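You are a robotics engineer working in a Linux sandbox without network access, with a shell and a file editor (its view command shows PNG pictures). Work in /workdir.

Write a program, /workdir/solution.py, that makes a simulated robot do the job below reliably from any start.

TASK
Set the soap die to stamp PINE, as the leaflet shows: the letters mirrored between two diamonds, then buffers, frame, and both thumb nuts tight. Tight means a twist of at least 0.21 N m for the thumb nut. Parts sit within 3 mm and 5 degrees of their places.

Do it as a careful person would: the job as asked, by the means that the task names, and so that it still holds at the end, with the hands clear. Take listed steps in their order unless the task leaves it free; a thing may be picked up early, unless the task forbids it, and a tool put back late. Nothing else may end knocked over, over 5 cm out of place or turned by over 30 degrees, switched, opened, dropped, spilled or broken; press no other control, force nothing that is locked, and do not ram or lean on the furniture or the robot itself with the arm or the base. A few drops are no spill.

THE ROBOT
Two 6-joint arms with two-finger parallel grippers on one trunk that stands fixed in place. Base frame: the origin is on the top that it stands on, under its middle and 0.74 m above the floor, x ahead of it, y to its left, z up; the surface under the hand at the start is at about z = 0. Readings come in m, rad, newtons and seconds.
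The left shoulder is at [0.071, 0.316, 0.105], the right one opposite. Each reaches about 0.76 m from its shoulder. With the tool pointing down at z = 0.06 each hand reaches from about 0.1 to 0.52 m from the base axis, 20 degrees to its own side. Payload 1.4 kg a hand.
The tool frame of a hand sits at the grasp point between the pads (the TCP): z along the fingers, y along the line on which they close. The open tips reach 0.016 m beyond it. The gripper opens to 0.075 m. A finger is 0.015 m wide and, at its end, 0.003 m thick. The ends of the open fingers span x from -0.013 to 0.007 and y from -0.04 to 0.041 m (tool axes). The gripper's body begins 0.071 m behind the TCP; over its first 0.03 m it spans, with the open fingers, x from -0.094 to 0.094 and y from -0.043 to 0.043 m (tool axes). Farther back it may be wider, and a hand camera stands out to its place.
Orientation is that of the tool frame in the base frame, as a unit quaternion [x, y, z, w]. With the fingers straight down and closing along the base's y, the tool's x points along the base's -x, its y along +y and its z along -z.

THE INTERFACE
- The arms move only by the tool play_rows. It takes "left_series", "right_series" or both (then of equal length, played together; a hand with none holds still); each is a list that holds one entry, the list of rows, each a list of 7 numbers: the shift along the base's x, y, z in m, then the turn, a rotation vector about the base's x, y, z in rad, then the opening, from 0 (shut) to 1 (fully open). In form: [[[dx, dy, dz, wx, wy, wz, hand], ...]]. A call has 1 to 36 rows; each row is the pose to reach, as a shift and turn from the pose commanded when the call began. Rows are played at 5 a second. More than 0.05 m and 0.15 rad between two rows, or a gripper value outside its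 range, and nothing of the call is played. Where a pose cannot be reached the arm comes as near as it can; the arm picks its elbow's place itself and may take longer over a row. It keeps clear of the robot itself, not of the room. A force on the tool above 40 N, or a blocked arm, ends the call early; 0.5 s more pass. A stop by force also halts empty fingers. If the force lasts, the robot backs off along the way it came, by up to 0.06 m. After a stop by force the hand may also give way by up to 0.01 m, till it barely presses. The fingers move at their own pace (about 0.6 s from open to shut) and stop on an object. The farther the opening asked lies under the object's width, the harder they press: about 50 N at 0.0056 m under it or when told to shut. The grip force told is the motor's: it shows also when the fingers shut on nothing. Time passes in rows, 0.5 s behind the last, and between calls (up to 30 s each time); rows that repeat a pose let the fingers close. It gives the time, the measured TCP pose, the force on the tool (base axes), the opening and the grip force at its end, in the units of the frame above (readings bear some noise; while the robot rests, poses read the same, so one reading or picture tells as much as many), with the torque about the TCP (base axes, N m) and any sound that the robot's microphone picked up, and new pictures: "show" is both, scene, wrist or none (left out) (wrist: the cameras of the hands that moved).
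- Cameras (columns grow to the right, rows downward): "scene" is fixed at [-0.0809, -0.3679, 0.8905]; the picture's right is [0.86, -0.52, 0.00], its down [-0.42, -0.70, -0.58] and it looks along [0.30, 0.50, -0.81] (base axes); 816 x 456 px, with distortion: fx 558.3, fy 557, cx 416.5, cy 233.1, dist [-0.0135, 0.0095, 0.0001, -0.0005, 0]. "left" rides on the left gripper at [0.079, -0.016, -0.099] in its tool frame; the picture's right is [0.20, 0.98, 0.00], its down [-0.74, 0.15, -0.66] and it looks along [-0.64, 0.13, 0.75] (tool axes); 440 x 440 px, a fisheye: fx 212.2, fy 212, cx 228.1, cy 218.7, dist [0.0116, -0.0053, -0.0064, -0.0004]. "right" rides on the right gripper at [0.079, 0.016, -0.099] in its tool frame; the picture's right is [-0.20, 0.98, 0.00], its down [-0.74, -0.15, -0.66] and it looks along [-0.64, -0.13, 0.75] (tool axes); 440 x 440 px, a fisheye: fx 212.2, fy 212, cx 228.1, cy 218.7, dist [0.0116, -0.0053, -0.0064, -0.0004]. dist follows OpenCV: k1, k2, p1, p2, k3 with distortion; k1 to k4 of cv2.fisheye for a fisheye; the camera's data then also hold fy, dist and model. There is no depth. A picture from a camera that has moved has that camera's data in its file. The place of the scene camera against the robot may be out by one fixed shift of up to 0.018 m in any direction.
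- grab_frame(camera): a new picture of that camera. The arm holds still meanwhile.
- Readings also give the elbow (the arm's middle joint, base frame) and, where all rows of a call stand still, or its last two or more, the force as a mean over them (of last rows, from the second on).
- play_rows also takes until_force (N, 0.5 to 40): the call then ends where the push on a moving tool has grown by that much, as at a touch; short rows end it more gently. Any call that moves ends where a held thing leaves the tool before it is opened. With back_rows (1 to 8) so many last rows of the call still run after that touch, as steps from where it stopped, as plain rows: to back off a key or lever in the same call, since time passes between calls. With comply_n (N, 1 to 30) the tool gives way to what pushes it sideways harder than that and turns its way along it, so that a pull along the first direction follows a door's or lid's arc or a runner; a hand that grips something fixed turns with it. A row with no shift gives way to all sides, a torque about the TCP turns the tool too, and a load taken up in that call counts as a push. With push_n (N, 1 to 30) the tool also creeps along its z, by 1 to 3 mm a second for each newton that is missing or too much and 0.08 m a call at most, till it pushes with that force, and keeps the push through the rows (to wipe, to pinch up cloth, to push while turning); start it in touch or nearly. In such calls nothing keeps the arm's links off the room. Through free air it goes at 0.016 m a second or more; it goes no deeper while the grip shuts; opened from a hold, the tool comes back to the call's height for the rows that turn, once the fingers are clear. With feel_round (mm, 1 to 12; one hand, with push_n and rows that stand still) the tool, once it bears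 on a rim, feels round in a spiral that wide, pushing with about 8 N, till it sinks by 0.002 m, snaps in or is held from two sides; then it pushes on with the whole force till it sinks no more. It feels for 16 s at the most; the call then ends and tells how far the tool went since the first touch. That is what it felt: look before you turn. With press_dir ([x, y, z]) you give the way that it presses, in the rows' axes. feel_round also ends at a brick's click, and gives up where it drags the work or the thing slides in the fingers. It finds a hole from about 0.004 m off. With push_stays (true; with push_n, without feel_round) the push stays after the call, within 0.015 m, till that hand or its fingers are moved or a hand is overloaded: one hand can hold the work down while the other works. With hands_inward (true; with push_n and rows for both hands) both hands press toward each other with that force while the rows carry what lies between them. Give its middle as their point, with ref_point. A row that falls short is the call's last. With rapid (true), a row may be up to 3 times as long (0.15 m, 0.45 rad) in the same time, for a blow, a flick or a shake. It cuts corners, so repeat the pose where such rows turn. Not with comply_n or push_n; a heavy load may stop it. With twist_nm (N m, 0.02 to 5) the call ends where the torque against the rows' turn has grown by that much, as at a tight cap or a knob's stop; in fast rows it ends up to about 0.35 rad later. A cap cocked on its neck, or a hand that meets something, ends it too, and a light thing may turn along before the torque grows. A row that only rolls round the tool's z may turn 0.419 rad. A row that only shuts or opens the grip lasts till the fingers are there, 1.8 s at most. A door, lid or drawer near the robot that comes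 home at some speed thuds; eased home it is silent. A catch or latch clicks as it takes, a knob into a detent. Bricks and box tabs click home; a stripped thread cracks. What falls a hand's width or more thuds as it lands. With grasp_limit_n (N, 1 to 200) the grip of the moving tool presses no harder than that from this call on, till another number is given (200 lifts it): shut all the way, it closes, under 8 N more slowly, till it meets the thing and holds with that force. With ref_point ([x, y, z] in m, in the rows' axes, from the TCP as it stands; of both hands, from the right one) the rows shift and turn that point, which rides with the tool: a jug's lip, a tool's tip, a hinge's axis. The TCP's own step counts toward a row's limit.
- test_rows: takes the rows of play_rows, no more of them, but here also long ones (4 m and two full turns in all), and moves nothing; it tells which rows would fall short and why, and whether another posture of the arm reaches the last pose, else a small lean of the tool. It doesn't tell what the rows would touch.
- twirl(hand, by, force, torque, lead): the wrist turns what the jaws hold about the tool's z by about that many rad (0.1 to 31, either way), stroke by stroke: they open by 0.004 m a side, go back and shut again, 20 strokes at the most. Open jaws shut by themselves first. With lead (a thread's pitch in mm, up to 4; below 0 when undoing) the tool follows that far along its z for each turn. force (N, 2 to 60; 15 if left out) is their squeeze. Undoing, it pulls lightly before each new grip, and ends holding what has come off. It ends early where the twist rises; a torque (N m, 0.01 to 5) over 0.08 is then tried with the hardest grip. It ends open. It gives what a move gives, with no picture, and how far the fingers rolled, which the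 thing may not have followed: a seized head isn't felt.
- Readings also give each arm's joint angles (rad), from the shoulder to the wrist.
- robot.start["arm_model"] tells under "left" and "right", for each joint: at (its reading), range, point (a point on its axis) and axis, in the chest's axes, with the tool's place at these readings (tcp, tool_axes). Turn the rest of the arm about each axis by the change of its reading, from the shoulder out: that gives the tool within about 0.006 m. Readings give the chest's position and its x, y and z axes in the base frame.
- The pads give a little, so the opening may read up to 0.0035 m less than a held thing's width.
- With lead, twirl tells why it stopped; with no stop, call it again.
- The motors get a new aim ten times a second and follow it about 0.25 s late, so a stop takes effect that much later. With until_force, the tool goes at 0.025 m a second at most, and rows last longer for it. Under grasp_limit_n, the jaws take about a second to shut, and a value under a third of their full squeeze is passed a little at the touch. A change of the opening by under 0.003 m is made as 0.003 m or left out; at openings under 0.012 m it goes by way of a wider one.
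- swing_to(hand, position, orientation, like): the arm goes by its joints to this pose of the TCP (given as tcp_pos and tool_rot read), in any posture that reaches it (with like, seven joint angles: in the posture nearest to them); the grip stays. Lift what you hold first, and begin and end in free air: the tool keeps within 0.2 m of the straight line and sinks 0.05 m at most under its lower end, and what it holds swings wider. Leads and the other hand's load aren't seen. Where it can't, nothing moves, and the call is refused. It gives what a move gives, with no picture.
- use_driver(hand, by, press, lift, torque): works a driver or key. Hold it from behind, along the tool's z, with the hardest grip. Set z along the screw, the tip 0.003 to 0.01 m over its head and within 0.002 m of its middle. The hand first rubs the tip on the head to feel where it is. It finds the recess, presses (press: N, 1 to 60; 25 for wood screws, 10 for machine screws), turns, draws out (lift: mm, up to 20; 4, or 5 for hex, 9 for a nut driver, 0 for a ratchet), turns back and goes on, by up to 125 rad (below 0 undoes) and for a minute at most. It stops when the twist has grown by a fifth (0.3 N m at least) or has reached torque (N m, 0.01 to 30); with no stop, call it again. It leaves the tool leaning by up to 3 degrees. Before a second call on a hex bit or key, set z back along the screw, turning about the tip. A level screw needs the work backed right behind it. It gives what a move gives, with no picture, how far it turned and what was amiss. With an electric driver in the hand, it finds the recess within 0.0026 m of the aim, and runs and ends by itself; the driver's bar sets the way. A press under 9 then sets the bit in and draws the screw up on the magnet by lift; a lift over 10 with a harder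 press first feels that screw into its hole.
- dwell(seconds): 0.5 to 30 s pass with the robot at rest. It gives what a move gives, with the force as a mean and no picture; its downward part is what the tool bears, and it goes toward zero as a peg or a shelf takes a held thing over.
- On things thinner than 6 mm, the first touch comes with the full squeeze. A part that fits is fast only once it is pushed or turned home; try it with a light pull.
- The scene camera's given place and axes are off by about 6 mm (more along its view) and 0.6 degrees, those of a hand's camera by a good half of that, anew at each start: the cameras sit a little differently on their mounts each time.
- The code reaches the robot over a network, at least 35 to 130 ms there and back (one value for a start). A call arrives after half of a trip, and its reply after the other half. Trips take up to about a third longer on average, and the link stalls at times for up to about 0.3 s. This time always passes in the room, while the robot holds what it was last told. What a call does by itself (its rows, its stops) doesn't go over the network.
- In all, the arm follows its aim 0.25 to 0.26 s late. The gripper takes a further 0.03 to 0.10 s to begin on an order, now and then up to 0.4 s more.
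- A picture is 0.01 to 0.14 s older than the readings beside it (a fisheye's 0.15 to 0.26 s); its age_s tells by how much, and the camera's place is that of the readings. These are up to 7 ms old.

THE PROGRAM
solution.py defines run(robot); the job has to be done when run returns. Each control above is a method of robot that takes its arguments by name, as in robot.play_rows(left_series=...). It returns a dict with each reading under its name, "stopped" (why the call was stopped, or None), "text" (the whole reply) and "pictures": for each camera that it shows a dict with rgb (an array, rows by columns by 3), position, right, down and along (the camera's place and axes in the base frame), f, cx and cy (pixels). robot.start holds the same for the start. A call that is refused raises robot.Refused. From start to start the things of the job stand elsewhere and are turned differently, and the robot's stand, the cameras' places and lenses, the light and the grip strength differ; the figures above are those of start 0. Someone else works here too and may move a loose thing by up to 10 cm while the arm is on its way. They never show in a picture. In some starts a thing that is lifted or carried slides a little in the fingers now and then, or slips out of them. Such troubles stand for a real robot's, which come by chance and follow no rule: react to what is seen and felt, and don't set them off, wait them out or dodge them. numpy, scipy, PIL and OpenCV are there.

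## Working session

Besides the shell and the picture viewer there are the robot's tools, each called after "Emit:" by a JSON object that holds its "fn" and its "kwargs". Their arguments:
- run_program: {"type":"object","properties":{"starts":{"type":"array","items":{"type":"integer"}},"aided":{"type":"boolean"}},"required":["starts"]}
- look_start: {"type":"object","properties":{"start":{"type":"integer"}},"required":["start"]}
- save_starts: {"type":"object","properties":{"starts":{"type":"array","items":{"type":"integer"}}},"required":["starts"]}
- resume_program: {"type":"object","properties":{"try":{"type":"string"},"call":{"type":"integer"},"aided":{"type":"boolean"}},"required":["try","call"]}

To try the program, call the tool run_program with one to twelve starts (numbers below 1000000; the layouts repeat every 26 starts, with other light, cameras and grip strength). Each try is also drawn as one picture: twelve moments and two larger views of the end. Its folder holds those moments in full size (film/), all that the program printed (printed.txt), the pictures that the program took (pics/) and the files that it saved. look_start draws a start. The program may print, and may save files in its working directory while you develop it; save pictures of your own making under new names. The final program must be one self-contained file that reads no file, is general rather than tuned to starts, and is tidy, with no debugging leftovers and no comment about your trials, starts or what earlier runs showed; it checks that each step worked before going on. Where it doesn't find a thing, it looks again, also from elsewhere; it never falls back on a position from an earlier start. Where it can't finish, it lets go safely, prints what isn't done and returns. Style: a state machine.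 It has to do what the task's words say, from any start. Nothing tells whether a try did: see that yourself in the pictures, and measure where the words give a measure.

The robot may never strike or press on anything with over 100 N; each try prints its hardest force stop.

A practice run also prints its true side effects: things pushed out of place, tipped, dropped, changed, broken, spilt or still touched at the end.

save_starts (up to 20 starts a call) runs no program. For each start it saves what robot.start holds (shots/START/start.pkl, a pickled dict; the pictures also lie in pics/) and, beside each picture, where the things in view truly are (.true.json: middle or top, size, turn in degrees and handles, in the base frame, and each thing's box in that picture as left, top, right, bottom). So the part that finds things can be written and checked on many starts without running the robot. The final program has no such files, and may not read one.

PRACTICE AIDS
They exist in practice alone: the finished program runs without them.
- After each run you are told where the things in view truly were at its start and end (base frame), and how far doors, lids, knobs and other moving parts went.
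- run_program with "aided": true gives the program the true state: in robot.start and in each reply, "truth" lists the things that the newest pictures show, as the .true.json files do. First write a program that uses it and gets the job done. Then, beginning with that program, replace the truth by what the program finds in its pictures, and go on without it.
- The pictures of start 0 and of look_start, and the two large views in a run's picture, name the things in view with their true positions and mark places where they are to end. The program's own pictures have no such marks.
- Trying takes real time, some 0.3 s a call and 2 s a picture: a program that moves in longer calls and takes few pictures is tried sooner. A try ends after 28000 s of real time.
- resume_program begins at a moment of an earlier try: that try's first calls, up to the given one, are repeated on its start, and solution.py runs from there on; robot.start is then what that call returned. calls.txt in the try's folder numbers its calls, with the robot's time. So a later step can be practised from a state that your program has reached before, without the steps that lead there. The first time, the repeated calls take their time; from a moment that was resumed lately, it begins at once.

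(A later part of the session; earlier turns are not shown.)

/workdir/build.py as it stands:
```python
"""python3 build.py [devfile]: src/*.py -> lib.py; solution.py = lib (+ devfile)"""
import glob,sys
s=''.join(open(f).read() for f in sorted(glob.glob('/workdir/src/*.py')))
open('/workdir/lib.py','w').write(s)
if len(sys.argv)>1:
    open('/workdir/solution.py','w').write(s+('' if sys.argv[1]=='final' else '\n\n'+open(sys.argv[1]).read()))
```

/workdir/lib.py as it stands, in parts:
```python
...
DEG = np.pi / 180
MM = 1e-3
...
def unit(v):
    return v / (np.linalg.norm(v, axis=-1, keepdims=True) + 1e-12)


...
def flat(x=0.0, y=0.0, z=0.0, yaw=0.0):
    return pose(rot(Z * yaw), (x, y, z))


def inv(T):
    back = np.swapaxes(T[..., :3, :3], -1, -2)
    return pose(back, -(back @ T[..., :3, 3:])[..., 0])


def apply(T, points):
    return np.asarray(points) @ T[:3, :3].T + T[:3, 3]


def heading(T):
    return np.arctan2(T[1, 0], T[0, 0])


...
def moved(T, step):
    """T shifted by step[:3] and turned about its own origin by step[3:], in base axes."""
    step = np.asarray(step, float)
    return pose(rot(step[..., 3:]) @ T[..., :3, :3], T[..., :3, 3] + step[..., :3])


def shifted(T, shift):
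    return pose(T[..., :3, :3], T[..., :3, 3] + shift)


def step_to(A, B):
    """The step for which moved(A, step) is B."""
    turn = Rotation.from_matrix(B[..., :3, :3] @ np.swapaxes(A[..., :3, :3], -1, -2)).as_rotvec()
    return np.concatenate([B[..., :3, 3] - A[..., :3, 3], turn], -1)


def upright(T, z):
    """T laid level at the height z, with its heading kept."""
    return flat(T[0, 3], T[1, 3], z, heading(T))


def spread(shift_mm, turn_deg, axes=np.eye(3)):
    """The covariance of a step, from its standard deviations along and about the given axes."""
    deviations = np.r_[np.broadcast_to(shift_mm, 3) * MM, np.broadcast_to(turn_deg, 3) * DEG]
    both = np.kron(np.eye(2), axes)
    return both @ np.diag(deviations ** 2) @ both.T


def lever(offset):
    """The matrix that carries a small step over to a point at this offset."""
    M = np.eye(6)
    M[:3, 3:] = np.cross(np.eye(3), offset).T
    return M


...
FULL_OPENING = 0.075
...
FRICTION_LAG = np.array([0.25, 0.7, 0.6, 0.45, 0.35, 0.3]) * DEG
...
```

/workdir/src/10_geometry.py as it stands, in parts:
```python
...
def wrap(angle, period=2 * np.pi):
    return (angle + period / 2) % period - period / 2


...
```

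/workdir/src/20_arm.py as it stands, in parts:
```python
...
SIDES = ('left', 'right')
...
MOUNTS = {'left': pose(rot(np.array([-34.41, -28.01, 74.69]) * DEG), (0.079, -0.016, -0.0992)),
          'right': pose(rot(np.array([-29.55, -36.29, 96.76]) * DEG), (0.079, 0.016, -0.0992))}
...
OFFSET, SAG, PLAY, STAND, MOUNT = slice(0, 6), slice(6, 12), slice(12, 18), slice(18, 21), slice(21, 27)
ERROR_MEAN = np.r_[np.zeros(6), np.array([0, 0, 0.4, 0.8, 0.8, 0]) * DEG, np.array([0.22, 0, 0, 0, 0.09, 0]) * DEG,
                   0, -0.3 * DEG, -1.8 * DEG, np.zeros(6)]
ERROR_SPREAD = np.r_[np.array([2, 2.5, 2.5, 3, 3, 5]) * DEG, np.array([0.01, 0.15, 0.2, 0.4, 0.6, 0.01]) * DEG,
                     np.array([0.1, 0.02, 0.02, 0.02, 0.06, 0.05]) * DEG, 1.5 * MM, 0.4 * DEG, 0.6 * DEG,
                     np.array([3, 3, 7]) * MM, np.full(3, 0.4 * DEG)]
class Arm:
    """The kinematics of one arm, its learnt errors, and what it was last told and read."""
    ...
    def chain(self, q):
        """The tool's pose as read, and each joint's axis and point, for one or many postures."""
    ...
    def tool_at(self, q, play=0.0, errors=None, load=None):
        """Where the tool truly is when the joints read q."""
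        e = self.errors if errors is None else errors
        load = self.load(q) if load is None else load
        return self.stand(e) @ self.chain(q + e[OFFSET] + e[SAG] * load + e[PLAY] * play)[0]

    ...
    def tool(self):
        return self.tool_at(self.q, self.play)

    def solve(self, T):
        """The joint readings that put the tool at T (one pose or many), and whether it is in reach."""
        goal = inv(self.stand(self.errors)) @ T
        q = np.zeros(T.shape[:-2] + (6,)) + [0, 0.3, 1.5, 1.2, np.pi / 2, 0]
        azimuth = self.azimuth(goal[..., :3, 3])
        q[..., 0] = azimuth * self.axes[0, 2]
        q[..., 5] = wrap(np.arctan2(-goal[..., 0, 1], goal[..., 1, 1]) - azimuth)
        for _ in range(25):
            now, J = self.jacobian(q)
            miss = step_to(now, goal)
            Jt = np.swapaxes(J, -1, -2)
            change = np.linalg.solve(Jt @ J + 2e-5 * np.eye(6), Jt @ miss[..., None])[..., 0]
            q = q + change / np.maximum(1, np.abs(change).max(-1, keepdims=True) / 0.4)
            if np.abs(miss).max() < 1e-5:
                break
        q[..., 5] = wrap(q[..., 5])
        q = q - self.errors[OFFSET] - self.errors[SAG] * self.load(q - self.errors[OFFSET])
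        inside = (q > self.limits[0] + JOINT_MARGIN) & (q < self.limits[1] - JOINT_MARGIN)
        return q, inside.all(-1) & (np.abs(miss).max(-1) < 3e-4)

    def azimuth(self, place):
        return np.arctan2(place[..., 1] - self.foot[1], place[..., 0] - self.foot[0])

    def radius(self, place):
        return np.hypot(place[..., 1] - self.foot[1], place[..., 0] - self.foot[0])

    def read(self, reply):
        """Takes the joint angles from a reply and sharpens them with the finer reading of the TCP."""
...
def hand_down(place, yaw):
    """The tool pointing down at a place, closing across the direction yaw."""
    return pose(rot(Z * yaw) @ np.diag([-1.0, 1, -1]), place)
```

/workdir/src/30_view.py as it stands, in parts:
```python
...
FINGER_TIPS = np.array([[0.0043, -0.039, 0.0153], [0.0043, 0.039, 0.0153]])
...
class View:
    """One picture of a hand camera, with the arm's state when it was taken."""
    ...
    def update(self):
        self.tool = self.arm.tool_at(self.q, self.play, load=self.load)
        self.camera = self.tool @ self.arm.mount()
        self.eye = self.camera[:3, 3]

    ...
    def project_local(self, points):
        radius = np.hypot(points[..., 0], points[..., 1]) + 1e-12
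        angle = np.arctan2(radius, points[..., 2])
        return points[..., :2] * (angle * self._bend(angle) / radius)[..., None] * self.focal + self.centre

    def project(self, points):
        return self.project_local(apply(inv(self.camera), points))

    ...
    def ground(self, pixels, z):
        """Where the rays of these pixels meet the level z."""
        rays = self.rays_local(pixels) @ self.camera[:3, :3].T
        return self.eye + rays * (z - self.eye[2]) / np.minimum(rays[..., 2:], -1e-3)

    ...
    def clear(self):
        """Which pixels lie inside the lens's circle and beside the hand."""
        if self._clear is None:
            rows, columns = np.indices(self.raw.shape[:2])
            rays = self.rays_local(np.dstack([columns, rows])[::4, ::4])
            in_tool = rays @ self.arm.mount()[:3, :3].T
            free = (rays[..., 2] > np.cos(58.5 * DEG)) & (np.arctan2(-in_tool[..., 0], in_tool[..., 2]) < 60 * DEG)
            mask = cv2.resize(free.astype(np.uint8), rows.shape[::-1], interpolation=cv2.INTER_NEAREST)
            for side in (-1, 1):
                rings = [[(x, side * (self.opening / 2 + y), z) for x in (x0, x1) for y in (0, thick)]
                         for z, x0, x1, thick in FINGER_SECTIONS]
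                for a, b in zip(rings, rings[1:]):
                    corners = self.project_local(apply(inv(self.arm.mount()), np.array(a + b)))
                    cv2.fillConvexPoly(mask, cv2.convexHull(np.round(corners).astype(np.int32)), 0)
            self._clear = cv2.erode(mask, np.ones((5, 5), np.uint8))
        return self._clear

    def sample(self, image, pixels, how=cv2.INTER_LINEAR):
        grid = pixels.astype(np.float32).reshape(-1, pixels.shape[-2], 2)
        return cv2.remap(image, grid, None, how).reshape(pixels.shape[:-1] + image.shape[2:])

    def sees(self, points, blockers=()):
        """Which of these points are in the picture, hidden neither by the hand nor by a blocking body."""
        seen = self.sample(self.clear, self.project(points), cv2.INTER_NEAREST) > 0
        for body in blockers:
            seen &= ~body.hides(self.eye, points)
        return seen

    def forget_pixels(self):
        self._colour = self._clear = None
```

View /workdir/tmp/s.png

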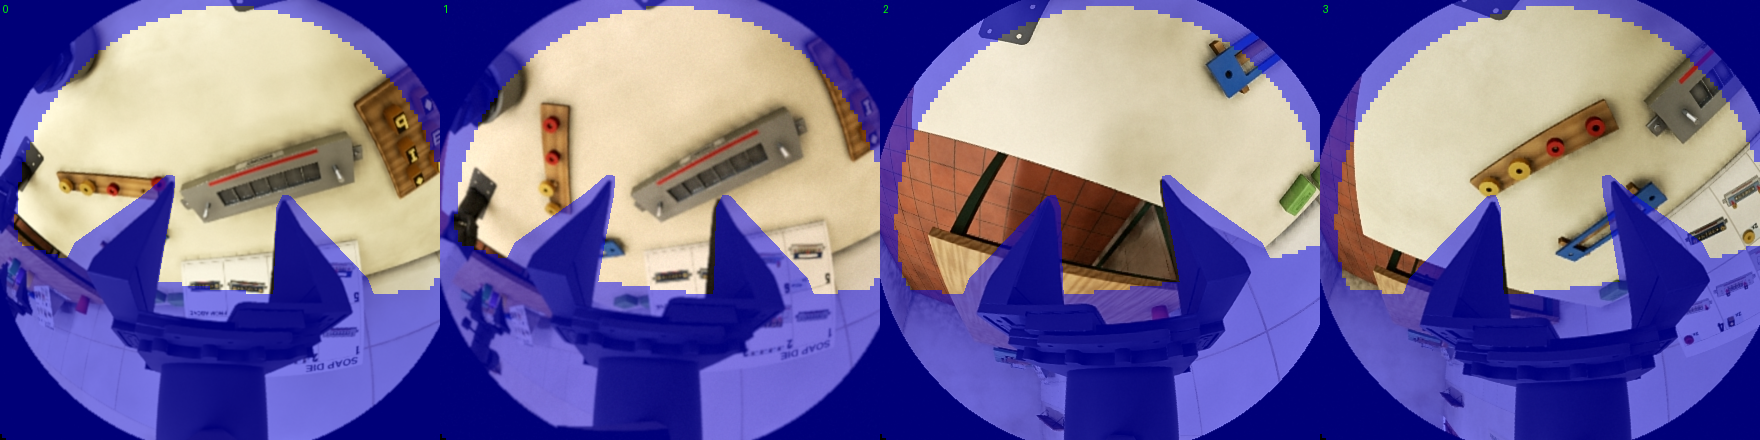

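```bash
cd /workdir; python3 - <<'E'
import re
p='src/20_arm.py'; s=open(p).read()
s=s.replace("""        q = q - self.errors[OFFSET] - self.errors[SAG] * self.load(q - self.errors[OFFSET])
""","""        true = q
        for _ in range(3):
            q = true - self.errors[OFFSET] - self.errors[SAG] * self.load(q)
""")
open(p,'w').write(s)
p='src/30_view.py'; s=open(p).read()
s=s.replace("np.cos(58.5 * DEG)","np.cos(62 * DEG)")
s=s.replace("self._clear = cv2.erode(mask, np.ones((5, 5), np.uint8))","self._clear = cv2.erode(mask, np.ones((5, 5), np.uint8), borderValue=0)")
open(p,'w').write(s)
E
cat > src/40_shapes.py <<'E'


# ---------------------------------------------------------------- the things and their edges

# Mixes of red, green and blue that fall off across an edge, from the face to what lies beyond it.
NONE, BRIGHT, DARK, GREY, STRIPE, RUBBER, BLUE, BLUE_RIM, BRASS, BROWN, GLYPH = range(11)
CONTRASTS = np.array([(0, 0, 0), (0.3, 0.4, 0.3), (-0.3, -0.4, -0.3), (-0.5, -0.5, 1), (0.7, -0.7, 0),
                      (0.5, -0.8, 0), (-0.7, 0, 0.7), (-0.9, 0, 0.4), (0, 0.8, -0.8), (0.45, 0, -0.9),
                      (0.2, 0.5, 0)], np.float32)


def rectangle(half_x, half_y, y=0.0):
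    return np.array([(-half_x, y - half_y), (half_x, y - half_y), (half_x, y + half_y), (-half_x, y + half_y)])


def circle(radius, x=0.0, corners=24):
    turn = np.arange(corners) * 2 * np.pi / corners
    return np.c_[x + radius * np.cos(turn), radius * np.sin(turn)]


def edge(a, b, face, side, contrasts, step):
    """Sample points of an edge between two faces: place, direction, both normals and three contrasts,
    which apply when only the first face, only the second or both are turned to the camera."""
    length = np.linalg.norm(b - a)
    count = max(1, int(round(length / step)) - 1)
    share = np.arange(1, count + 1)[:, None] / (count + 1)
    return np.hstack([a + share * (b - a), np.tile(np.r_[(b - a) / length, face, side, contrasts], (count, 1))])


def outline(corners, z, face, contrasts, step):
    """The edges of a level polygon; what it bounds lies to the left of its sides."""
    points = np.c_[corners, np.full(len(corners), z)]
    return np.vstack([edge(a, b, face, unit(np.cross(b - a, Z)), contrasts, step)
                      for a, b in zip(points, np.roll(points, -1, 0))])


def mark(corners, z, contrast, step, face=Z):
    return outline(corners, z, face, (contrast, NONE, contrast), step)


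def prism(corners, bottom, top, rim, step, crease=NONE):
    points = np.c_[corners, np.zeros(len(corners))]
    normals = unit(np.cross(np.roll(points, -1, 0) - points, Z))
    posts = [edge(p + bottom * Z, p + top * Z, before, after, (rim, rim, NONE), step)
             for p, before, after in zip(points, np.roll(normals, 1, 0), normals)]
    return np.vstack([outline(corners, top, Z, (rim, rim, crease), step),
                      outline(corners, bottom, -Z, (rim, rim, crease), step)] + posts)


@dataclass(eq=False)
class Shape:
    name: str
    half: np.ndarray
    edges: np.ndarray
    round: bool = False


@dataclass(eq=False)
class Body:
    """A thing of a known shape; T is the pose of its middle."""
    shape: Shape
    T: np.ndarray

    @property
    def place(self):
        return self.T[:3, 3]

    def hides(self, eye, points, margin=1.2 * MM):
        """Which of the points lie behind this body, seen from the eye."""
        back = inv(self.T)
        start, way = apply(back, eye), (points - eye) @ self.T[:3, :3]
        half = self.shape.half + margin
        with np.errstate(divide='ignore', invalid='ignore'):
            ends = np.stack([(-half - start) / way, (half - start) / way])
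        enter, leave = ends.min(0).max(-1), ends.max(0).min(-1)
        return (enter < leave) & (leave > 0) & (enter < 1)

    def distance(self, points):
        """How far the points are outside this body (below zero: inside)."""
        local = np.abs((points - self.place) @ self.T[:3, :3])
        if self.shape.round:
            local = np.stack([np.hypot(local[..., 0], local[..., 1]), 0 * local[..., 1], local[..., 2]], -1)
        over = local - self.shape.half
        return np.linalg.norm(np.maximum(over, 0), axis=-1) + np.minimum(over.max(-1), 0)


DIE_HEIGHT = 0.020
DIE_TOP = DIE_HEIGHT / 2
STRIPE_Y = -0.03375
DIE = Shape('die', np.array([0.130, 0.040, DIE_TOP]), np.vstack([
    outline(rectangle(0.130, 0.0403, 0.0004), DIE_TOP, Z, (GREY, NONE, NONE), 3 * MM),
    mark(rectangle(0.080, 0.00295, STRIPE_Y), DIE_TOP, STRIPE, 3 * MM),
    mark(rectangle(0.0774, 0.0162), DIE_TOP, DARK, 2.5 * MM)]))
TRAY = Shape('tray', np.array([0.100, 0.110, 0.006]), prism(rectangle(0.100, 0.110), -0.006, 0.006, BROWN, 4 * MM))
FRAME = Shape('frame', np.array([0.118, 0.027, 0.003]), np.vstack(
    [prism(rectangle(0.118, 0.027), -0.003, 0.003, BLUE_RIM, 3 * MM),
     mark(rectangle(0.078, 0.0165)[::-1], 0.003, BLUE, 3 * MM)]
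    + [mark(circle(0.005, x, 12)[::-1], 0.003, BLUE, 3 * MM) for x in (-0.1, 0.1)]))
E
cat > src/45_fit.py <<'E'


# ---------------------------------------------------------------- fitting a shape to pictures

EDGE_NOISE = 0.9
LOOSE = spread(12, 4)


@dataclass
class Fit:
    T: np.ndarray
    information: np.ndarray
    support: float
    count: int

    def good(self, support, count):
        return self.support >= support and self.count >= count


def match_edges(view, edges, T, reach, blockers):
    """For the edge points that the view should show: where the picture has the edge, and how clearly."""
    eye = apply(inv(T), view.eye)
    towards = unit(eye - edges[:, :3])
    first, second = (towards * edges[:, 6:9]).sum(1) > 0, (towards * edges[:, 9:12]).sum(1) > 0
    contrast = np.select([first & second, first, second], [edges[:, 14], edges[:, 12], edges[:, 13]]).astype(int)
    keep = (contrast != NONE) & view.sees(apply(T, edges[:, :3]), blockers)
    edges, contrast = edges[keep], contrast[keep]
    if not len(edges):
        return None
    at, ahead, beyond = view.project(apply(T, edges[:, :3] + 1e-4 * np.stack(
        [0 * edges[:, :3], edges[:, 3:6], edges[:, 9:12]])))
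    along = unit(ahead - at)
    normal = along[:, ::-1] * [1, -1]
    normal *= np.sign((normal * (beyond - at)).sum(1))[:, None]
    offsets = np.arange(-reach - 1.5, reach + 1.6, 0.5)
    pixels = at[:, None] + offsets[:, None] * normal[:, None] + np.array([-1, 0, 1])[:, None, None, None] * along[:, None]
    profile = (view.sample(view.colour, pixels, cv2.INTER_CUBIC).mean(0) * CONTRASTS[contrast][:, None]).sum(-1)
    fall = profile[:, :-2] - profile[:, 2:]
    fall = (fall[:, :-2] + 2 * fall[:, 1:-1] + fall[:, 2:]) / 4
    before, here, after, offsets = fall[:, :-2], fall[:, 1:-1], fall[:, 2:], offsets[3:-3]
    peaks = np.where((here >= before) & (here > after), here, 0)
    best = np.arange(len(edges)), np.argmax(peaks * np.exp(-0.5 * (offsets / reach) ** 2), 1)
    bend = np.minimum(before[best] - 2 * here[best] + after[best], -1e-6)
    offset = offsets[best[1]] + 0.5 * np.clip(0.5 * (before[best] - after[best]) / bend, -1, 1)
    return edges[:, :3], at + offset[:, None] * normal, normal, np.clip((peaks[best] - 3) / 5, 0, 1)


def edge_misses(view, T, points, found, normal):
    """How many pixels each edge point is off, and how that changes with a step of T."""
    world = apply(T, points)
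    pixels = view.project(world + 1e-5 * np.vstack([np.zeros(3), np.eye(3)])[:, None])
    miss = ((pixels - found) * normal).sum(-1)
    slope = (miss[1:] - miss[0]).T / 1e-5
    return miss[0], np.hstack([slope, np.cross(world - T[:3, 3], slope)])


def fit(shape, guess, views, prior, blockers=(), reaches=(6, 3, 2), start=None):
    """The pose near the guess (whose covariance is prior) at which the shape's edges meet the pictures'."""
    T, stiffness = guess if start is None else start, np.linalg.inv(prior)
    information, hits = np.zeros((6, 6)), np.zeros(0)
    for reach in reaches:
        matches = [(view, match_edges(view, shape.edges, T, reach, blockers)) for view in views]
        for width in np.maximum(reach * np.array([0.6, 0.36, 0.22]), 0.7):
            information, pull, hits = np.zeros((6, 6)), -stiffness @ step_to(guess, T), np.zeros(0)
            for view, match in matches:
                if match is not None:
                    miss, J = edge_misses(view, T, *match[:3])
                    weight = match[3] / (1 + (miss / width) ** 2) ** 2 / EDGE_NOISE ** 2
                    information += J.T @ (J * weight[:, None])
                    pull -= J.T @ (weight * miss)
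                    hits = np.r_[hits, match[3] * np.exp(-0.5 * (miss / 0.8) ** 2)]
            T = moved(T, np.linalg.solve(information + stiffness, pull))
    return Fit(T, information, hits.mean() if len(hits) else 0.0, len(hits))
E
cat > src/50_calibration.py <<'E'


# ---------------------------------------------------------------- learning the arms' errors

MODEL_NOISE = spread(0.45, 0.2)


def table_white(views):
    """The colour that the table has in this camera."""
    pixels = np.vstack([view.raw[view.clear > 0][::7] for view in views]).astype(float)
    pixels = pixels[(pixels[:, 1] > 0.8 * pixels[:, 0]) & (pixels[:, 2] > 0.5 * pixels[:, 0]) & (pixels[:, 1] > 90)]
    return np.median(pixels[pixels[:, 1] > np.percentile(pixels[:, 1], 30)], 0)


def find_finger_tips(views):
    """The pixels of both open finger tips, which stay dark while the background changes."""
    brightest = np.max([view.raw[..., 1] for view in views], 0).astype(np.float32)
    view, tips = views[0], []
    for tip in FINGER_TIPS:
        end, root = view.project_local(apply(inv(MOUNTS[view.arm.side]), [tip, tip * [1, 1.1, 0] - 0.004 * Z]))
        left, top = int(end[0]) - 22, int(end[1]) - 18
        patch = cv2.resize(brightest[top:top + 48, left:left + 44], None, fx=8, fy=8, interpolation=cv2.INTER_CUBIC)
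        dark = (patch < np.percentile(patch, [5, 55]).mean()).astype(np.uint8)
        _, labels, stats, _ = cv2.connectedComponentsWithStats(dark)
        rows, columns = np.nonzero(labels == 1 + np.argmax(stats[1:, cv2.CC_STAT_AREA]))
        pixels = (np.c_[columns, rows] + 0.5) / 8 - 0.5 + (left, top)
        advance = pixels @ unit(end - root)
        tips.append(pixels[advance > advance.max() - 2].mean(0))
    return np.array(tips)


class Calibration:
    """Fits both arms' errors, and the places of large things at rest, to all pictures of those things."""

    def __init__(self, arms):
        self.arms = arms
        self.sightings = {arm: [] for arm in arms}
        self.tips = {}
        self.covariance = np.diag(np.tile(ERROR_SPREAD, len(arms)) ** 2)

    def add(self, view, body, found):
        carry = lever(found.T[:3, 3] - view.tool[:3, 3])
        noise = np.linalg.inv(found.information + np.linalg.inv(LOOSE) / 4) + carry @ MODEL_NOISE @ carry.T
        self.sightings[view.arm].append((view, body, inv(view.camera) @ found.T, np.linalg.inv(np.linalg.cholesky(noise))))

    def arm_misses(self, arm, errors, places):
        """The weighted misses of one arm's sightings, and those of its finger tips."""
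        views, bodies, seen, weights = zip(*self.sightings[arm])
        q, play, load = (np.array([getattr(view, name) for view in views]) for name in ('q', 'play', 'load'))
        cameras = arm.tool_at(q, play, errors, load) @ arm.mount(errors)
        steps = step_to(cameras @ np.array(seen), np.array([places[body] for body in bodies]))
        return (np.array(weights) @ steps[..., None])[..., 0]

    def solve(self, rounds=3):
        bodies = list(dict.fromkeys(sighting[1] for arm in self.arms for sighting in self.sightings[arm]))
        size = len(ERROR_MEAN)
        spreads = np.r_[np.tile(ERROR_SPREAD, len(self.arms)), np.ones(3 * len(bodies))]
        for _ in range(rounds):
            H = np.diag(spreads ** -2.0)
            pull = np.r_[np.concatenate([ERROR_MEAN - arm.errors for arm in self.arms]), np.zeros(3 * len(bodies))]
            pull /= spreads ** 2
            for k, arm in enumerate(self.arms):
                columns = np.r_[k * size:(k + 1) * size, len(self.arms) * size:len(spreads)]
                for misses in (self._sighting_misses, self._tip_misses):
                    miss = misses(arm, bodies, np.zeros(len(columns)))
                    if not miss.size:
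                        continue
                    J = np.stack([(misses(arm, bodies, step) - miss).ravel() / 1e-6
                                  for step in 1e-6 * np.eye(len(columns))], 1)
                    weight = np.repeat(1 / (1 + (miss ** 2).mean(1) / 6), miss.shape[1])
                    H[np.ix_(columns, columns)] += J.T @ (J * weight[:, None])
                    pull[columns] -= J.T @ (weight * miss.ravel())
            self.covariance = np.linalg.inv(H)
            change = self.covariance @ pull
            for k, arm in enumerate(self.arms):
                arm.errors = arm.errors + change[k * size:(k + 1) * size]
            for body, (dx, dy, turn) in zip(bodies, change[len(self.arms) * size:].reshape(-1, 3)):
                body.T = moved(body.T, (dx, dy, 0, 0, 0, turn))

    def _sighting_misses(self, arm, bodies, step):
        if not self.sightings[arm]:
            return np.zeros(0)
        size = len(ERROR_MEAN)
        places = {body: moved(body.T, (dx, dy, 0, 0, 0, turn)) if dx or dy or turn else body.T
                  for body, (dx, dy, turn) in zip(bodies, step[size:].reshape(-1, 3))}
        return self.arm_misses(arm, arm.errors + step[:size], places)

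    def _tip_misses(self, arm, bodies, step):
        if arm not in self.tips:
            return np.zeros(0)
        view, pixels = self.tips[arm]
        mount = arm.mount(arm.errors + step[:len(ERROR_MEAN)])
        return (view.project_local(apply(inv(mount), FINGER_TIPS)) - pixels).reshape(1, -1) / 0.5
E
cat > src/60_finding.py <<'E'


# ---------------------------------------------------------------- finding things

def patches(view, mask, z, least):
    """The patches of a pixel mask, laid on the level z: middle, heading, length, width and points of each."""
    count, labels, stats, _ = cv2.connectedComponentsWithStats((mask & (view.clear > 0)).astype(np.uint8))
    for label in np.nonzero(stats[:, cv2.CC_STAT_AREA] >= least)[0]:
        if label == 0:
            continue
        points = view.ground(np.argwhere(labels == label)[:, ::-1], z)
        if np.linalg.norm(points - view.eye, axis=1).max() > 0.75:
            continue
        middle, sides, turn = cv2.minAreaRect(points[:, :2].astype(np.float32))
        turn = turn * DEG + (np.pi / 2 if sides[1] > sides[0] else 0)
        yield flat(*middle, z, turn), max(sides), min(sides), points


def best_fit(fits):
    return max(fits, key=lambda found: found.support * min(found.count, 150), default=None)


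def find_die(view):
    """The die, from its red stripe."""
    red, green, blue = np.moveaxis(view.colour, -1, 0)
    stripe = (red > 1.6 * green) & (red > 90) & (green < 1.5 * blue + 8)
    return best_fit(fit(DIE, T @ flat(yaw=turn) @ flat(y=-STRIPE_Y, z=-DIE_TOP), [view], LOOSE, reaches=(8, 5, 3, 2, 2))
                    for T, length, width, _ in patches(view, stripe, DIE_HEIGHT, 60)
                    if 0.135 < length < 0.19 and width < 0.016 for turn in (0, np.pi))


def find_frame(view):
    red, green, blue = np.moveaxis(view.colour, -1, 0)
    paint = (blue > 1.4 * red + 8) & (blue > 1.15 * green)
    return best_fit(fit(FRAME, shifted(T, -FRAME.half * Z), [view], LOOSE, reaches=(8, 5, 3, 2, 2))
                    for T, length, width, _ in patches(view, paint, 0.019, 250)
                    if 0.205 < length < 0.28 and 0.04 < width < 0.085)


def find_tray(view):
    red, green, blue = np.moveaxis(view.colour, -1, 0)
    wood = cv2.morphologyEx((blue < 0.5 * red).astype(np.uint8), cv2.MORPH_CLOSE, np.ones((7, 7), np.uint8)) > 0
    return best_fit(fit(TRAY, shifted(T, -TRAY.half * Z) @ flat(yaw=turn), [view], LOOSE, reaches=(10, 6, 3, 2, 2))
                    for T, length, width, _ in patches(view, wood, 0.012, 2000)
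                    if 0.19 < length < 0.27 and 0.17 < width < 0.24 for turn in (0, np.pi / 2))
E
python3 build.py; cat > tmp/c2.py <<'E'
import sys,pickle,time; sys.path.insert(0,'/workdir')
from lib import *
np.set_printoptions(linewidth=200,suppress=True,precision=2)
for s in (0,7,9,14,16,24):
    L=pickle.load(open(f'runs/006_start{s}/log.pkl','rb')); st=L[0][3]; A={h:Arm(st,h) for h in SIDES}; V=[]
    for l in L:
        if len(l)==4 and isinstance(l[3],dict):
            for h in SIDES:
                if h in l[3].get('pictures',{}):
                    a=A[h]; a.read(l[3]); a.command=l[2][h] if l[2] and h in l[2] else a.command; v=View(a,l[3]['pictures'][h]); v.tag=l[0]; V.append(v)
    cal=Calibration(list(A.values())); t=time.time()
    for a in A.values():
        vs=[v for v in V if v.arm is a][:4]; a.white=table_white(vs); cal.tips[a]=(vs[0],find_finger_tips(vs))
    cal.solve()
    B={}
    for v in V[:8]:
        v.forget_pixels(); v.update(); o=[]
        for f,sh,z in ((find_die,DIE,.01),(find_frame,FRAME,.017),(find_tray,TRAY,.006)):
            r=f(v)
            if r: 
                o.append(f'{sh.name} {r.support:.2f}/{r.count}')
                if r.good(.6,100) and sh not in B: B[sh]=Body(sh,upright(r.T,z)); cal.add(v,B[sh],r); cal.solve()
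        if o: print('  ',v.tag,v.arm.side,o)
    S={sh:[] for sh in B}
    for i,v in enumerate(V):
        v.update()
        for sh,b in B.items():
            r=fit(sh,b.T,[v],LOOSE,reaches=(12,8,5,3,2,2) if i<14 else (5,3,2))
            if r.count>80: S[sh].append(r.support)
            if r.good(.6,80): cal.add(v,b,r)
        cal.solve(1)
    cal.solve()
    print(s,'t',round(time.time()-t,1),{sh.name:(len(x),np.percentile(x,[10,50]).round(2).tolist()) for sh,x in S.items()})
    for a in A.values():
        if not cal.sightings[a]: continue
        m=cal._sighting_misses(a,list(B.values()),np.zeros(27+3*len(B))); print('   ',a.side,len(m),'rms',np.sqrt((m**2).mean(0)),'off',a.errors[OFFSET]/DEG,'sag',a.errors[SAG][1:5]/DEG,'play',a.errors[PLAY][[0,4,5]]/DEG,'st',a.errors[STAND]/[MM,DEG,DEG],'X',a.errors[MOUNT][:3]/MM)
    print('   ',{sh.name:np.r_[b.place[:2]*1e3,heading(b.T)/DEG].round(1).tolist() for sh,b in B.items()},[ (l[2].get('middle'),l[2].get('turn')) if isinstance(l[2],dict) else l[2] for l in L if l[0]=='tray'])
E
OMP_NUM_THREADS=1 python3 tmp/c2.py
```

```text
   start left ['tray 0.99/167']
   start right ['frame 0.84/323']
   s0 left ['die 0.82/390', 'tray 0.98/193']
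   s0 right ['frame 0.85/321']
   s1 left ['die 0.85/381']
   s2 left ['tray 0.98/178']
   s2 right ['frame 0.84/321']
0 t 2.0 {'tray': (32, [0.95, 0.99]), 'frame': (12, [0.04, 0.67]), 'die': (30, [0.74, 0.84])}
    left 68 rms [0.88 0.91 0.95 1.64 1.13 0.73] off [-0.58  1.64 -1.3   0.48 -1.42  8.04] sag [0.01 0.11 0.98 0.45] play [0.2  0.04 0.03] st [-3.43  0.11 -1.62] X [-0.61 -0.32 -7.08]
    right 4 rms [1.02 0.76 1.53 1.71 1.76 0.73] off [ 1.8  -0.25 -1.22 -1.    1.73  0.06] sag [0.1  0.31 0.34 0.81] play [0.18 0.11 0.  ] st [ 0.48 -0.04 -0.92] X [1.07 1.85 5.66]
    {'tray': [302.4, 425.7, 113.6], 'frame': [368.5, -188.9, 99.3], 'die': [321.0, 142.6, -89.7]} [(None, None)]
   start right ['die 0.76/454', 'frame 0.81/328']
   s0 right ['die 0.89/390']
   s1 left ['tray 0.97/187']
   s2 right ['die 0.88/384', 'tray 0.97/166']
7 t 1.8 {'die': (30, [0.8, 0.87]), 'frame': (15, [0.08, 0.72]), 'tray': (22, [0.97, 0.99])}
    left 3 rms [0.35 0.7  0.11 0.72 0.57 0.84] off [-1.4  -0.44  0.19  1.4  -0.1   1.01] sag [-0.01  0.41  0.82  0.79] play [0.17 0.09 0.  ] st [ 0.03 -0.28 -1.14] X [ 3.34 -0.28  2.04]
    right 62 rms [0.76 0.77 0.85 0.96 1.3  0.71] off [ 0.48  0.37 -0.2   0.82  0.12 -0.22] sag [0.05 0.07 0.94 1.27] play [0.21 0.07 0.02] st [-2.62 -0.03 -1.18] X [-1.86  1.97  0.36]
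    {'die': [315.0, -248.5, -89.6], 'frame': [455.8, -587.6, 75.4], 'tray': [273.6, 44.2, 120.3]} [(None, None)]
   start left ['tray 0.98/164']
   start right ['frame 0.88/336']
   s0 left ['die 0.81/364', 'tray 0.98/198']
   s0 right ['frame 0.82/333']
   s1 left ['die 0.78/384']
   s2 left ['tray 0.97/192']
   s2 right ['frame 0.83/297']
9 t 1.9 {'tray': (28, [0.9, 0.97]), 'frame': (13, [0.08, 0.8]), 'die': (28, [0.69, 0.78])}
    left 62 rms [0.8  0.94 0.73 1.18 1.41 0.79] off [ 1.01  1.53 -1.25 -0.45 -0.75 -2.85] sag [-0.    0.14  0.83  0.42] play [0.21 0.09 0.02] st [-1.09  0.13 -1.38] X [ 2.12  0.39 -9.97]
    right 6 rms [0.92 1.14 0.72 0.64 0.45 0.69] off [-2.74 -0.6  -0.46  1.62 -2.02  2.03] sag [0.12 0.43 1.2  0.81] play [ 0.09  0.07 -0.02] st [-0.37 -0.03 -1.11] X [ 2.56  1.04 -2.59]
    {'tray': [309.6, 455.4, 98.2], 'frame': [336.3, -230.8, 70.8], 'die': [320.4, 143.6, -91.4]} [(None, None)]
   start right ['die 0.98/281', 'frame 0.66/294']
   s0 right ['die 0.91/352', 'frame 0.79/338']
   s1 left ['tray 0.93/204']
   s2 right ['die 0.87/359', 'frame 0.67/338', 'tray 0.98/136']
14 t 1.9 {'die': (31, [0.79, 0.89]), 'frame': (21, [0.02, 0.72]), 'tray': (22, [0.93, 0.98])}
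    left 4 rms [1.24 1.01 1.5  1.3  1.89 0.93] off [ 0.04  1.2  -1.46 -1.51 -1.38  1.99] sag [0.03 0.36 0.76 0.8 ] play [0.33 0.08 0.  ] st [ 0.18 -0.59 -1.61] X [-2.11 -1.75 -0.19]
    right 66 rms [0.9  0.91 0.94 1.33 1.44 0.86] off [ 1.04  0.7  -0.11 -3.41  1.   -4.82] sag [0.01 0.07 0.84 0.8 ] play [0.18 0.08 0.03] st [-0.73 -0.01 -1.19] X [0.36 0.79 1.72]
    {'die': [378.0, -126.5, -44.1], 'frame': [652.4, -326.2, 129.7], 'tray': [203.6, 101.4, 152.8]} [(None, None)]
   start right ['die 0.74/456', 'frame 0.83/336']
   s0 right ['die 0.92/390', 'frame 0.83/338']
   s1 left ['tray 0.97/193']
   s2 right ['die 0.93/385', 'tray 0.99/161']
16 t 1.8 {'die': (31, [0.79, 0.9]), 'frame': (15, [0.06, 0.75]), 'tray': (17, [0.97, 0.99])}
    left 3 rms [0.49 0.39 0.18 0.08 0.35 0.49] off [ 0.18  0.62 -0.33  0.58  1.19  3.1 ] sag [0.   0.39 0.79 0.8 ] play [0.26 0.09 0.  ] st [ 0.11 -0.71 -1.37] X [-2.3   1.08 -8.27]
    right 59 rms [0.71 0.88 0.77 0.89 1.23 0.56] off [ 0.82  0.17 -0.15 -0.09  1.03 -5.62] sag [0.06 0.17 1.03 1.45] play [0.19 0.06 0.03] st [-2.95 -0.07 -1.54] X [-2.57 -1.54  4.29]
    {'die': [316.5, -252.5, -89.6], 'frame': [400.3, -578.5, 87.8], 'tray': [257.3, 72.4, 125.7]} [(None, None)]
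   start left ['tray 0.98/137']
   start right ['frame 0.89/336']
   s0 left ['die 0.87/364', 'tray 0.98/198']
   s0 right ['frame 0.84/312']
   s1 left ['die 0.84/385']
   s2 left ['tray 0.97/194']
24 t 1.9 {'tray': (28, [0.93, 0.98]), 'frame': (12, [0.06, 0.79]), 'die': (26, [0.77, 0.85])}
    left 61 rms [0.94 0.77 0.62 0.94 0.9  0.72] off [ 0.57  1.11 -1.59  2.04  0.4   0.42] sag [-0.    0.18  1.07  0.92] play [0.2  0.05 0.03] st [-3.16  0.06 -0.75] X [-0.7   2.1   1.01]
    right 4 rms [0.77 0.87 0.29 0.57 0.43 0.68] off [-1.22  1.52 -1.32  2.37 -0.02  2.2 ] sag [0.03 0.43 1.27 0.79] play [0.17 0.1  0.02] st [-0.22 -0.09 -1.63] X [-0.26  3.1   3.62]
    {'tray': [261.7, 443.9, 109.5], 'frame': [360.3, -200.7, 77.7], 'die': [312.7, 146.6, -90.6]} [(None, None)]
```

```bash
cd /workdir; df -h . | tail -1; cat > src/70_motion.py <<'E'


# ---------------------------------------------------------------- moving

MOST_ROWS = 36
ROW_SHIFT, ROW_TURN = 0.035, 0.115
TRAVEL_HEIGHT = 0.068
HAND_HULL = np.array([(0, 0.04, 0.016), (0, -0.04, 0.016), (0.11, 0, -0.1)]
                     + [(x, y, -0.071) for x in (-0.094, 0.094) for y in (-0.043, 0.043)])


class Stopped(Exception):
    """A move was ended by the robot before its last row."""


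class Rig:
    """Moves the arms along paths of joint angles, making up for their friction, and takes pictures."""

    def __init__(self, robot):
        self.robot, self.reply = robot, robot.start
        self.arms = [Arm(robot.start, side) for side in SIDES]
        self.lag = {arm: FRICTION_LAG.copy() for arm in self.arms}
        self.take(robot.start)

    def take(self, reply):
        self.reply = reply
        for arm in self.arms:
            arm.read(reply)
        return reply

    def play(self, tracks, **options):
        """Plays rows of joint commands, {arm: rows}, with each arm's present grip."""
        length = max(len(rows) for rows in tracks.values())
        for first in range(0, length, MOST_ROWS):
            series = {}
            for arm, rows in tracks.items():
                rows = np.array(rows)[np.minimum(np.arange(first, min(first + MOST_ROWS, length)), len(rows) - 1)]
                steps = step_to(arm.chain(arm.command)[0], arm.chain(rows)[0])
                series[f'{arm.side}_series'] = [np.c_[steps, np.full(len(rows), arm.grip / FULL_OPENING)].tolist()]
                arm.command = rows[-1]
            self.take(self.robot.play_rows(show='none', **series, **options))
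            if self.reply['stopped']:
                raise Stopped(self.reply['stopped'])

    def rows(self, arm, path, row_shift):
        """Commands that draw the arm along the path: each joint is led by its friction's lag."""
        path = np.vstack([arm.q, path])
        fine = np.vstack([np.linspace(a, b, 9)[:-1] for a, b in zip(path, path[1:])] + [path[-1]])
        tools = arm.chain(fine)[0]
        steps = step_to(tools[:-1], tools[1:])
        effort = np.r_[0, np.cumsum(np.maximum(np.linalg.norm(steps[:, :3], axis=1) / row_shift,
                                               np.linalg.norm(steps[:, 3:], axis=1) / ROW_TURN) + 1e-9)]
        marks = np.linspace(0, effort[-1], int(effort[-1]) + 2)[1:]
        anchor, way, rows = arm.q, np.zeros(6), []
        for q in np.stack([np.interp(marks, effort, joint) for joint in fine.T], 1):
            moving = np.abs(q - anchor) > 0.12 * DEG
            way, anchor = np.where(moving, np.sign(q - anchor), way), np.where(moving, q, anchor)
            rows.append(q + way * self.lag[arm])
        return [(arm.command + arm.q) / 2] + rows + 2 * rows[-1:] + [path[-1]], way

    def follow(self, paths, row_shift=ROW_SHIFT, **options):
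        """Moves each arm in {arm: path} along its path of joint angles."""
        planned = {arm: self.rows(arm, path, row_shift) for arm, path in paths.items()}
        self.play({arm: rows for arm, (rows, _) in planned.items()}, **options)
        return {arm: way for arm, (_, way) in planned.items()}

    def straight(self, arm, goal, speed=0.008, **options):
        """Moves the tool in a straight line to a nearby pose, by speed metres a row."""
        start = arm.tool
        step = step_to(start, goal)
        count = int(max(np.linalg.norm(step[:3]) / 0.01, np.linalg.norm(step[3:]) / 0.1)) + 1
        path, _ = arm.solve(moved(start, np.linspace(0, 1, count + 1)[1:, None] * step))
        return self.follow({arm: path}, speed, **options)[arm]

    def set_grip(self, arm, width, **options):
        arm.grip = float(np.clip(width, 0, FULL_OPENING))
        self.play({arm: [arm.command] * 3}, **options)

    def look(self, arm):
        return View(arm, self.take(self.robot.grab_frame(camera=arm.side))['pictures'][arm.side])


def lowest(arm, q, hull):
    return apply(arm.tool_at(q), hull)[:, 2].min()


def raised(arm, q, hull, height):
    """The posture q with the shoulder tipped back till the hull's lowest point is at the height."""
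    q = q.copy()
    for _ in range(60):
        if lowest(arm, q, hull) >= height:
            break
        q[1] -= 0.6 * DEG
    return q


def climb(arm, q, hull, height=TRAVEL_HEIGHT):
    """A path from q up to the travel height: straight up as far as the arm can go, then tipping back."""
    rise = height - lowest(arm, q, hull)
    if rise <= 0:
        return [q]
    lifts = np.linspace(0, rise, int(rise / 0.008) + 2)[1:]
    path, reached = arm.solve(np.array([shifted(arm.tool_at(q), lift * Z) for lift in lifts]))
    path = [q] + list(path[:np.argmin(np.r_[reached, False])])
    return path + [raised(arm, path[-1], hull, height - 0.5 * MM)]


def route(arm, q, hull=HAND_HULL, start=None):
    """A path of joint angles that goes up, across and down to the posture q."""
    up, down = climb(arm, arm.q if start is None else start, hull), climb(arm, q, hull)
    count = int(np.abs(down[-1] - up[-1]).max() / 0.15) + 2
    across = [raised(arm, between, hull, TRAVEL_HEIGHT - 2 * MM) for between in np.linspace(up[-1], down[-1], count)]
    return np.array(up + across + down[::-1])


def polar_pose(arm, azimuth, radius, height, tilt=0.0, roll=0.0):
    """The tool at a bearing and distance from the arm's foot, leaning outward by tilt."""
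    turn = flat(*arm.foot[:2], 0, azimuth)
    return turn @ moved(hand_down((radius, 0, height), roll), (0, 0, 0, 0, -tilt, 0))
E
mkdir -p exp; cat > exp/common.py <<'E'
import pickle
np.set_printoptions(linewidth=200, suppress=True, precision=2)
class Rec:
    """wraps the robot, logs every call"""
    def __init__(s, robot):
        s.robot=robot; s.start=robot.start; s.log=[('start',{},s.pack(robot.start),None)]; s.rig=None; s.tag=None
    def pack(s,r):
        r=dict(r); r['pictures']={k:{**p,'rgb':cv2.imencode('.png',p['rgb'])[1]} for k,p in (r.get('pictures') or {}).items() if k!='scene'}; return r
    def __getattr__(s,name):
        def f(**k):
            r=getattr(s.robot,name)(**k)
            s.log.append((name,{a:b for a,b in k.items() if 'series' not in a},s.pack(r) if isinstance(r,dict) else r,{'tag':s.tag,**({a.side:a.command.copy() for a in s.rig.arms} if s.rig else {})})); return r
        return f
    def save(s): pickle.dump(s.log,open('log.pkl','wb'))
def setup(robot):
    rec=Rec(robot); rig=Rig(rec); rec.rig=rig; L,R=rig.arms; cal=Calibration(rig.arms); V=[View(a,robot.start['pictures'][a.side]) for a in rig.arms]
    rec.tag='survey'
    for l,r in ((20,-50),(-10,0),(-50,48)):
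        rig.follow({a:route(a,a.solve(polar_pose(a,z*DEG,.22,.18,10*DEG))[0]) for a,z in ((L,l),(R,r))}); V+=[rig.look(a) for a in rig.arms]
    for a in rig.arms:
        vs=[v for v in V if v.arm is a]; a.white=table_white(vs); cal.tips[a]=(vs[0],find_finger_tips(vs))
    cal.solve(); B={}
    for v in V:
        v.forget_pixels(); v.update()
        for f,sh,z in ((find_die,DIE,DIE_TOP),(find_frame,FRAME,.017),(find_tray,TRAY,.006)):
            r=f(v)
            if r and r.good(.6,100):
                if sh not in B: B[sh]=Body(sh,upright(r.T,z))
                r=fit(sh,B[sh].T,[v],LOOSE,start=r.T if abs(wrap(heading(r.T)-heading(B[sh].T)))<1 else r.T@flat(yaw=np.pi),reaches=(3,2)); cal.add(v,B[sh],r); cal.solve(2)
    def look(a,blockers=()):
        v=rig.look(a)
        for sh,b in B.items():
            r=fit(sh,b.T,[v],LOOSE,blockers,reaches=(10,6,3,2,2))
            if r.good(.62,90): cal.add(v,b,r)
        cal.solve(2); v.update(); return v
    rec.tag='cal'
    rig.follow({a:route(a,a.solve(polar_pose(a,0,.18,.16))[0]) for a in rig.arms})
    return rec,rig,cal,B,look
def park(rig,a): rig.follow({a:route(a,a.solve(polar_pose(a,0,.18,.16))[0])})
def sweep(rig,look,a,c):
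    az=a.azimuth(c); r=np.clip(a.radius(c),.16,.33)
    for da,dr,z,t,ro in ((0,0,.12,0,-85),(8,-.03,.07,0,-45),(-8,.04,.1,12,0),(0,0,.07,0,50),(0,0,.11,0,90)):
        q,ok=a.solve(polar_pose(a,az+da*DEG,r+dr,z+.02,t*DEG,ro*DEG))
        if ok: rig.follow({a:route(a,q)}); look(a)
E
cat > exp/e1.py <<'E'
def run(robot):
    rec,rig,cal,B,look=setup(robot); rng=np.random.default_rng(0)
    try:
        T={}
        for l in rec.log:
            for t in l[2].get('truth') or []: T[(t['name'],tuple(np.round(t['middle'],2)) if 'middle' in t else 0)]=t
        print({s.name:(b.place*1e3).round(0).tolist() for s,b in B.items()})
        things=[t for t in T.values() if any(k in t['name'] for k in ('buffer','nut','die frame','diamond','letter p','letter e'))]
        for a in rig.arms:
            mine=[t for t in things if min(rig.arms,key=lambda b:b.radius(np.array(t['middle']))) is a]
            rec.tag='cal'; main=min(rig.arms,key=lambda b:b.radius(B[DIE].place)) is a
            if main or mine: sweep(rig,look,a,B[DIE].place if main else np.mean([t['middle'] for t in mine],0))
            for t in mine:
                p=np.array(t['middle']); az=a.azimuth(p); r=a.radius(p)
                for k in range(2 if ('buffer' in t['name'] or 'nut' in t['name']) else 1):
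                    ro=rng.uniform(-1.5,1.5) if r<.42 else 0
                    for tilt in (0,8,16,24,32):
                        q,ok=a.solve(polar_pose(a,az,r,.075 if k==0 else .06,tilt*DEG,ro))
                        if ok: break
                    if ok:
                        rec.tag=('hover',t['name'],t['middle']); way=rig.follow({a:route(a,q)})[a]; rec.log[-1][3]['way']=way; look(a)
            park(rig,a)
    finally: rec.save()
E
cat > tmp/tr.py <<'E'
import pickle,json,glob
print(open(sorted(glob.glob('/workdir/shots/0/pics/*scene*.true.json')+glob.glob('/workdir/shots/0/*scene*.true.json'))[0]).read()[:900])
E
python3 tmp/tr.py; cat > mk.sh <<'E'
#!/bin/bash
cd /workdir; cat exp/common.py "$@" > tmp/dev.py; python3 build.py tmp/dev.py; python3 -m py_compile solution.py
E
chmod +x mk.sh; ./mk.sh exp/e1.py
```

```text
/dev/vda        252G  1.9G   80G   3% /
{"time_s": 0.0, "things": [{"name": "letter n type block", "centre": [0.224, 0.458, 0.019], "size": [0.022, 0.03, 0.028], "yaw": -64.0, "tilt": 0, "foot_top_z": [0.005, 0.033], "box": [329, 129, 348, 149]}, {"name": "diamond type block", "centre": [0.246, 0.406, 0.019], "size": [0.022, 0.03, 0.028], "yaw": -69.0, "tilt": 0, "foot_top_z": [0.005, 0.033], "box": [349, 140, 368, 160]}, {"name": "letter p type block", "centre": [0.268, 0.355, 0.019], "size": [0.022, 0.03, 0.028], "yaw": 111.0, "tilt": 0, "foot_top_z": [0.005, 0.033], "box": [371, 151, 389, 172]}, {"name": "letter e type block", "centre": [0.303, 0.431, 0.019], "size": [0.022, 0.03, 0.028], "yaw": -71.0, "tilt": 0, "foot_top_z": [0.005, 0.033], "box": [368, 123, 386, 143]}, {"name": "letter i type block", "centre": [0.325, 0.379, 0.019], "size": [0.022, 0.03, 0.028], "yaw": -66.0, "tilt": 0, "foot_top_z": [0.005, 0.033], "box
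```

```bash
cd /workdir; sed -i "s/'middle'/'centre'/g" exp/e1.py; ./mk.sh exp/e1.py
```

```text
(no output)
```

Emit:
{"fn": "run_program", "kwargs": {"starts": [0], "aided": true}}

```text
start 0: the program crashed; ended at 3 s after 2 calls; force stops 0; side effects: none; picture: runs/008_start0/film.png
truly, at the start (base frame, m): letter n type block middle [0.224, 0.458, 0.019], turned -64.0 degrees; diamond type block middle [0.246, 0.406, 0.019], turned -69.0 degrees; letter p type block middle [0.268, 0.355, 0.019], turned 111.0 degrees; letter e type block middle [0.303, 0.431, 0.019], turned -71.0 degrees; letter i type block middle [0.325, 0.379, 0.019], turned -66.0 degrees; diamond type block middle [0.382, 0.404, 0.019], turned -63.0 degrees; die frame middle [0.366, -0.193, 0.017], turned -81.0 degrees; rubber buffer middle [0.256, -0.008, 0.011], turned 4.0 degrees; rubber buffer middle [0.227, -0.092, 0.014], turned -123.0 degrees; thumb nut middle [0.196, -0.139, 0.016], turned -123.0 degrees; thumb nut middle [0.166, -0.186, 0.016], turned -123.0 degrees; letter l type block middle [0.281, 0.482, 0.019], turned -65.0 degrees; frame rest middle [0.366, -0.193, 0.007], turned -81.0 degrees; letter t type block middle [0.338, 0.507, 0.019], turned 114.0 degrees; type tray middle [0.303, 0.431, 0.006], turned -67.0 degrees; letter h type block middle [0.36, 0.455, 0.019], turned -70.0 degrees
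truly, at the end (base frame, m): letter n type block middle [0.224, 0.458, 0.019], turned -64.0 degrees; diamond type block middle [0.246, 0.406, 0.019], turned -69.0 degrees; letter p type block middle [0.268, 0.355, 0.019], turned 111.0 degrees; letter e type block middle [0.303, 0.431, 0.019], turned -71.0 degrees; letter i type block middle [0.325, 0.379, 0.019], turned -66.0 degrees; diamond type block middle [0.382, 0.404, 0.019], turned -63.0 degrees; die frame middle [0.366, -0.193, 0.017], turned -81.0 degrees; rubber buffer middle [0.256, -0.008, 0.011], turned 4.0 degrees; rubber buffer middle [0.227, -0.092, 0.014], turned -123.0 degrees; thumb nut middle [0.196, -0.139, 0.016], turned -123.0 degrees; type tray middle [0.303, 0.431, 0.006], turned -67.0 degrees; letter l type block middle [0.281, 0.482, 0.019], turned -65.0 degrees; letter h type block middle [0.36, 0.455, 0.019], turned -70.0 degrees; letter t type block middle [0.338, 0.507, 0.019], turned 114.0 degrees; frame rest middle [0.366, -0.193, 0.007], turned -81.0 degrees; peg board middle [0.212, -0.115, 0.008], turned -123.0 degrees
Traceback (most recent call last):
  File "solution.py", line 780, in run
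    rec,rig,cal,B,look=setup(robot); rng=np.random.default_rng(0)
                       ~~~~~^^^^^^^
  File "solution.py", line 753, in setup
    rig.follow({a:route(a,a.solve(polar_pose(a,z*DEG,.22,.18,10*DEG))[0]) for a,z in ((L,l),(R,r))}); V+=[rig.look(a) for a in rig.arms]
                                                                                                          ~~~~~~~~^^^
  File "solution.py", line 693, in look
    return View(arm, self.take(self.robot.grab_frame(camera=arm.side))['pictures'][arm.side])
                     ~~~~~~~~~^^^^^^^^^^^^^^^^^^^^^^^^^^^^^^^^^^^^^^^^
  File "solution.py", line 641, in take
    arm.read(reply)
    ~~~~~~~~^^^^^^^
  File "solution.py", line 205, in read
    q = np.array(reply[f'{self.side}_joint angles'])[JOINTS]
                 ~~~~~^^^^^^^^^^^^^^^^^^^^^^^^^^^^^
KeyError: 'left_joint angles'
```

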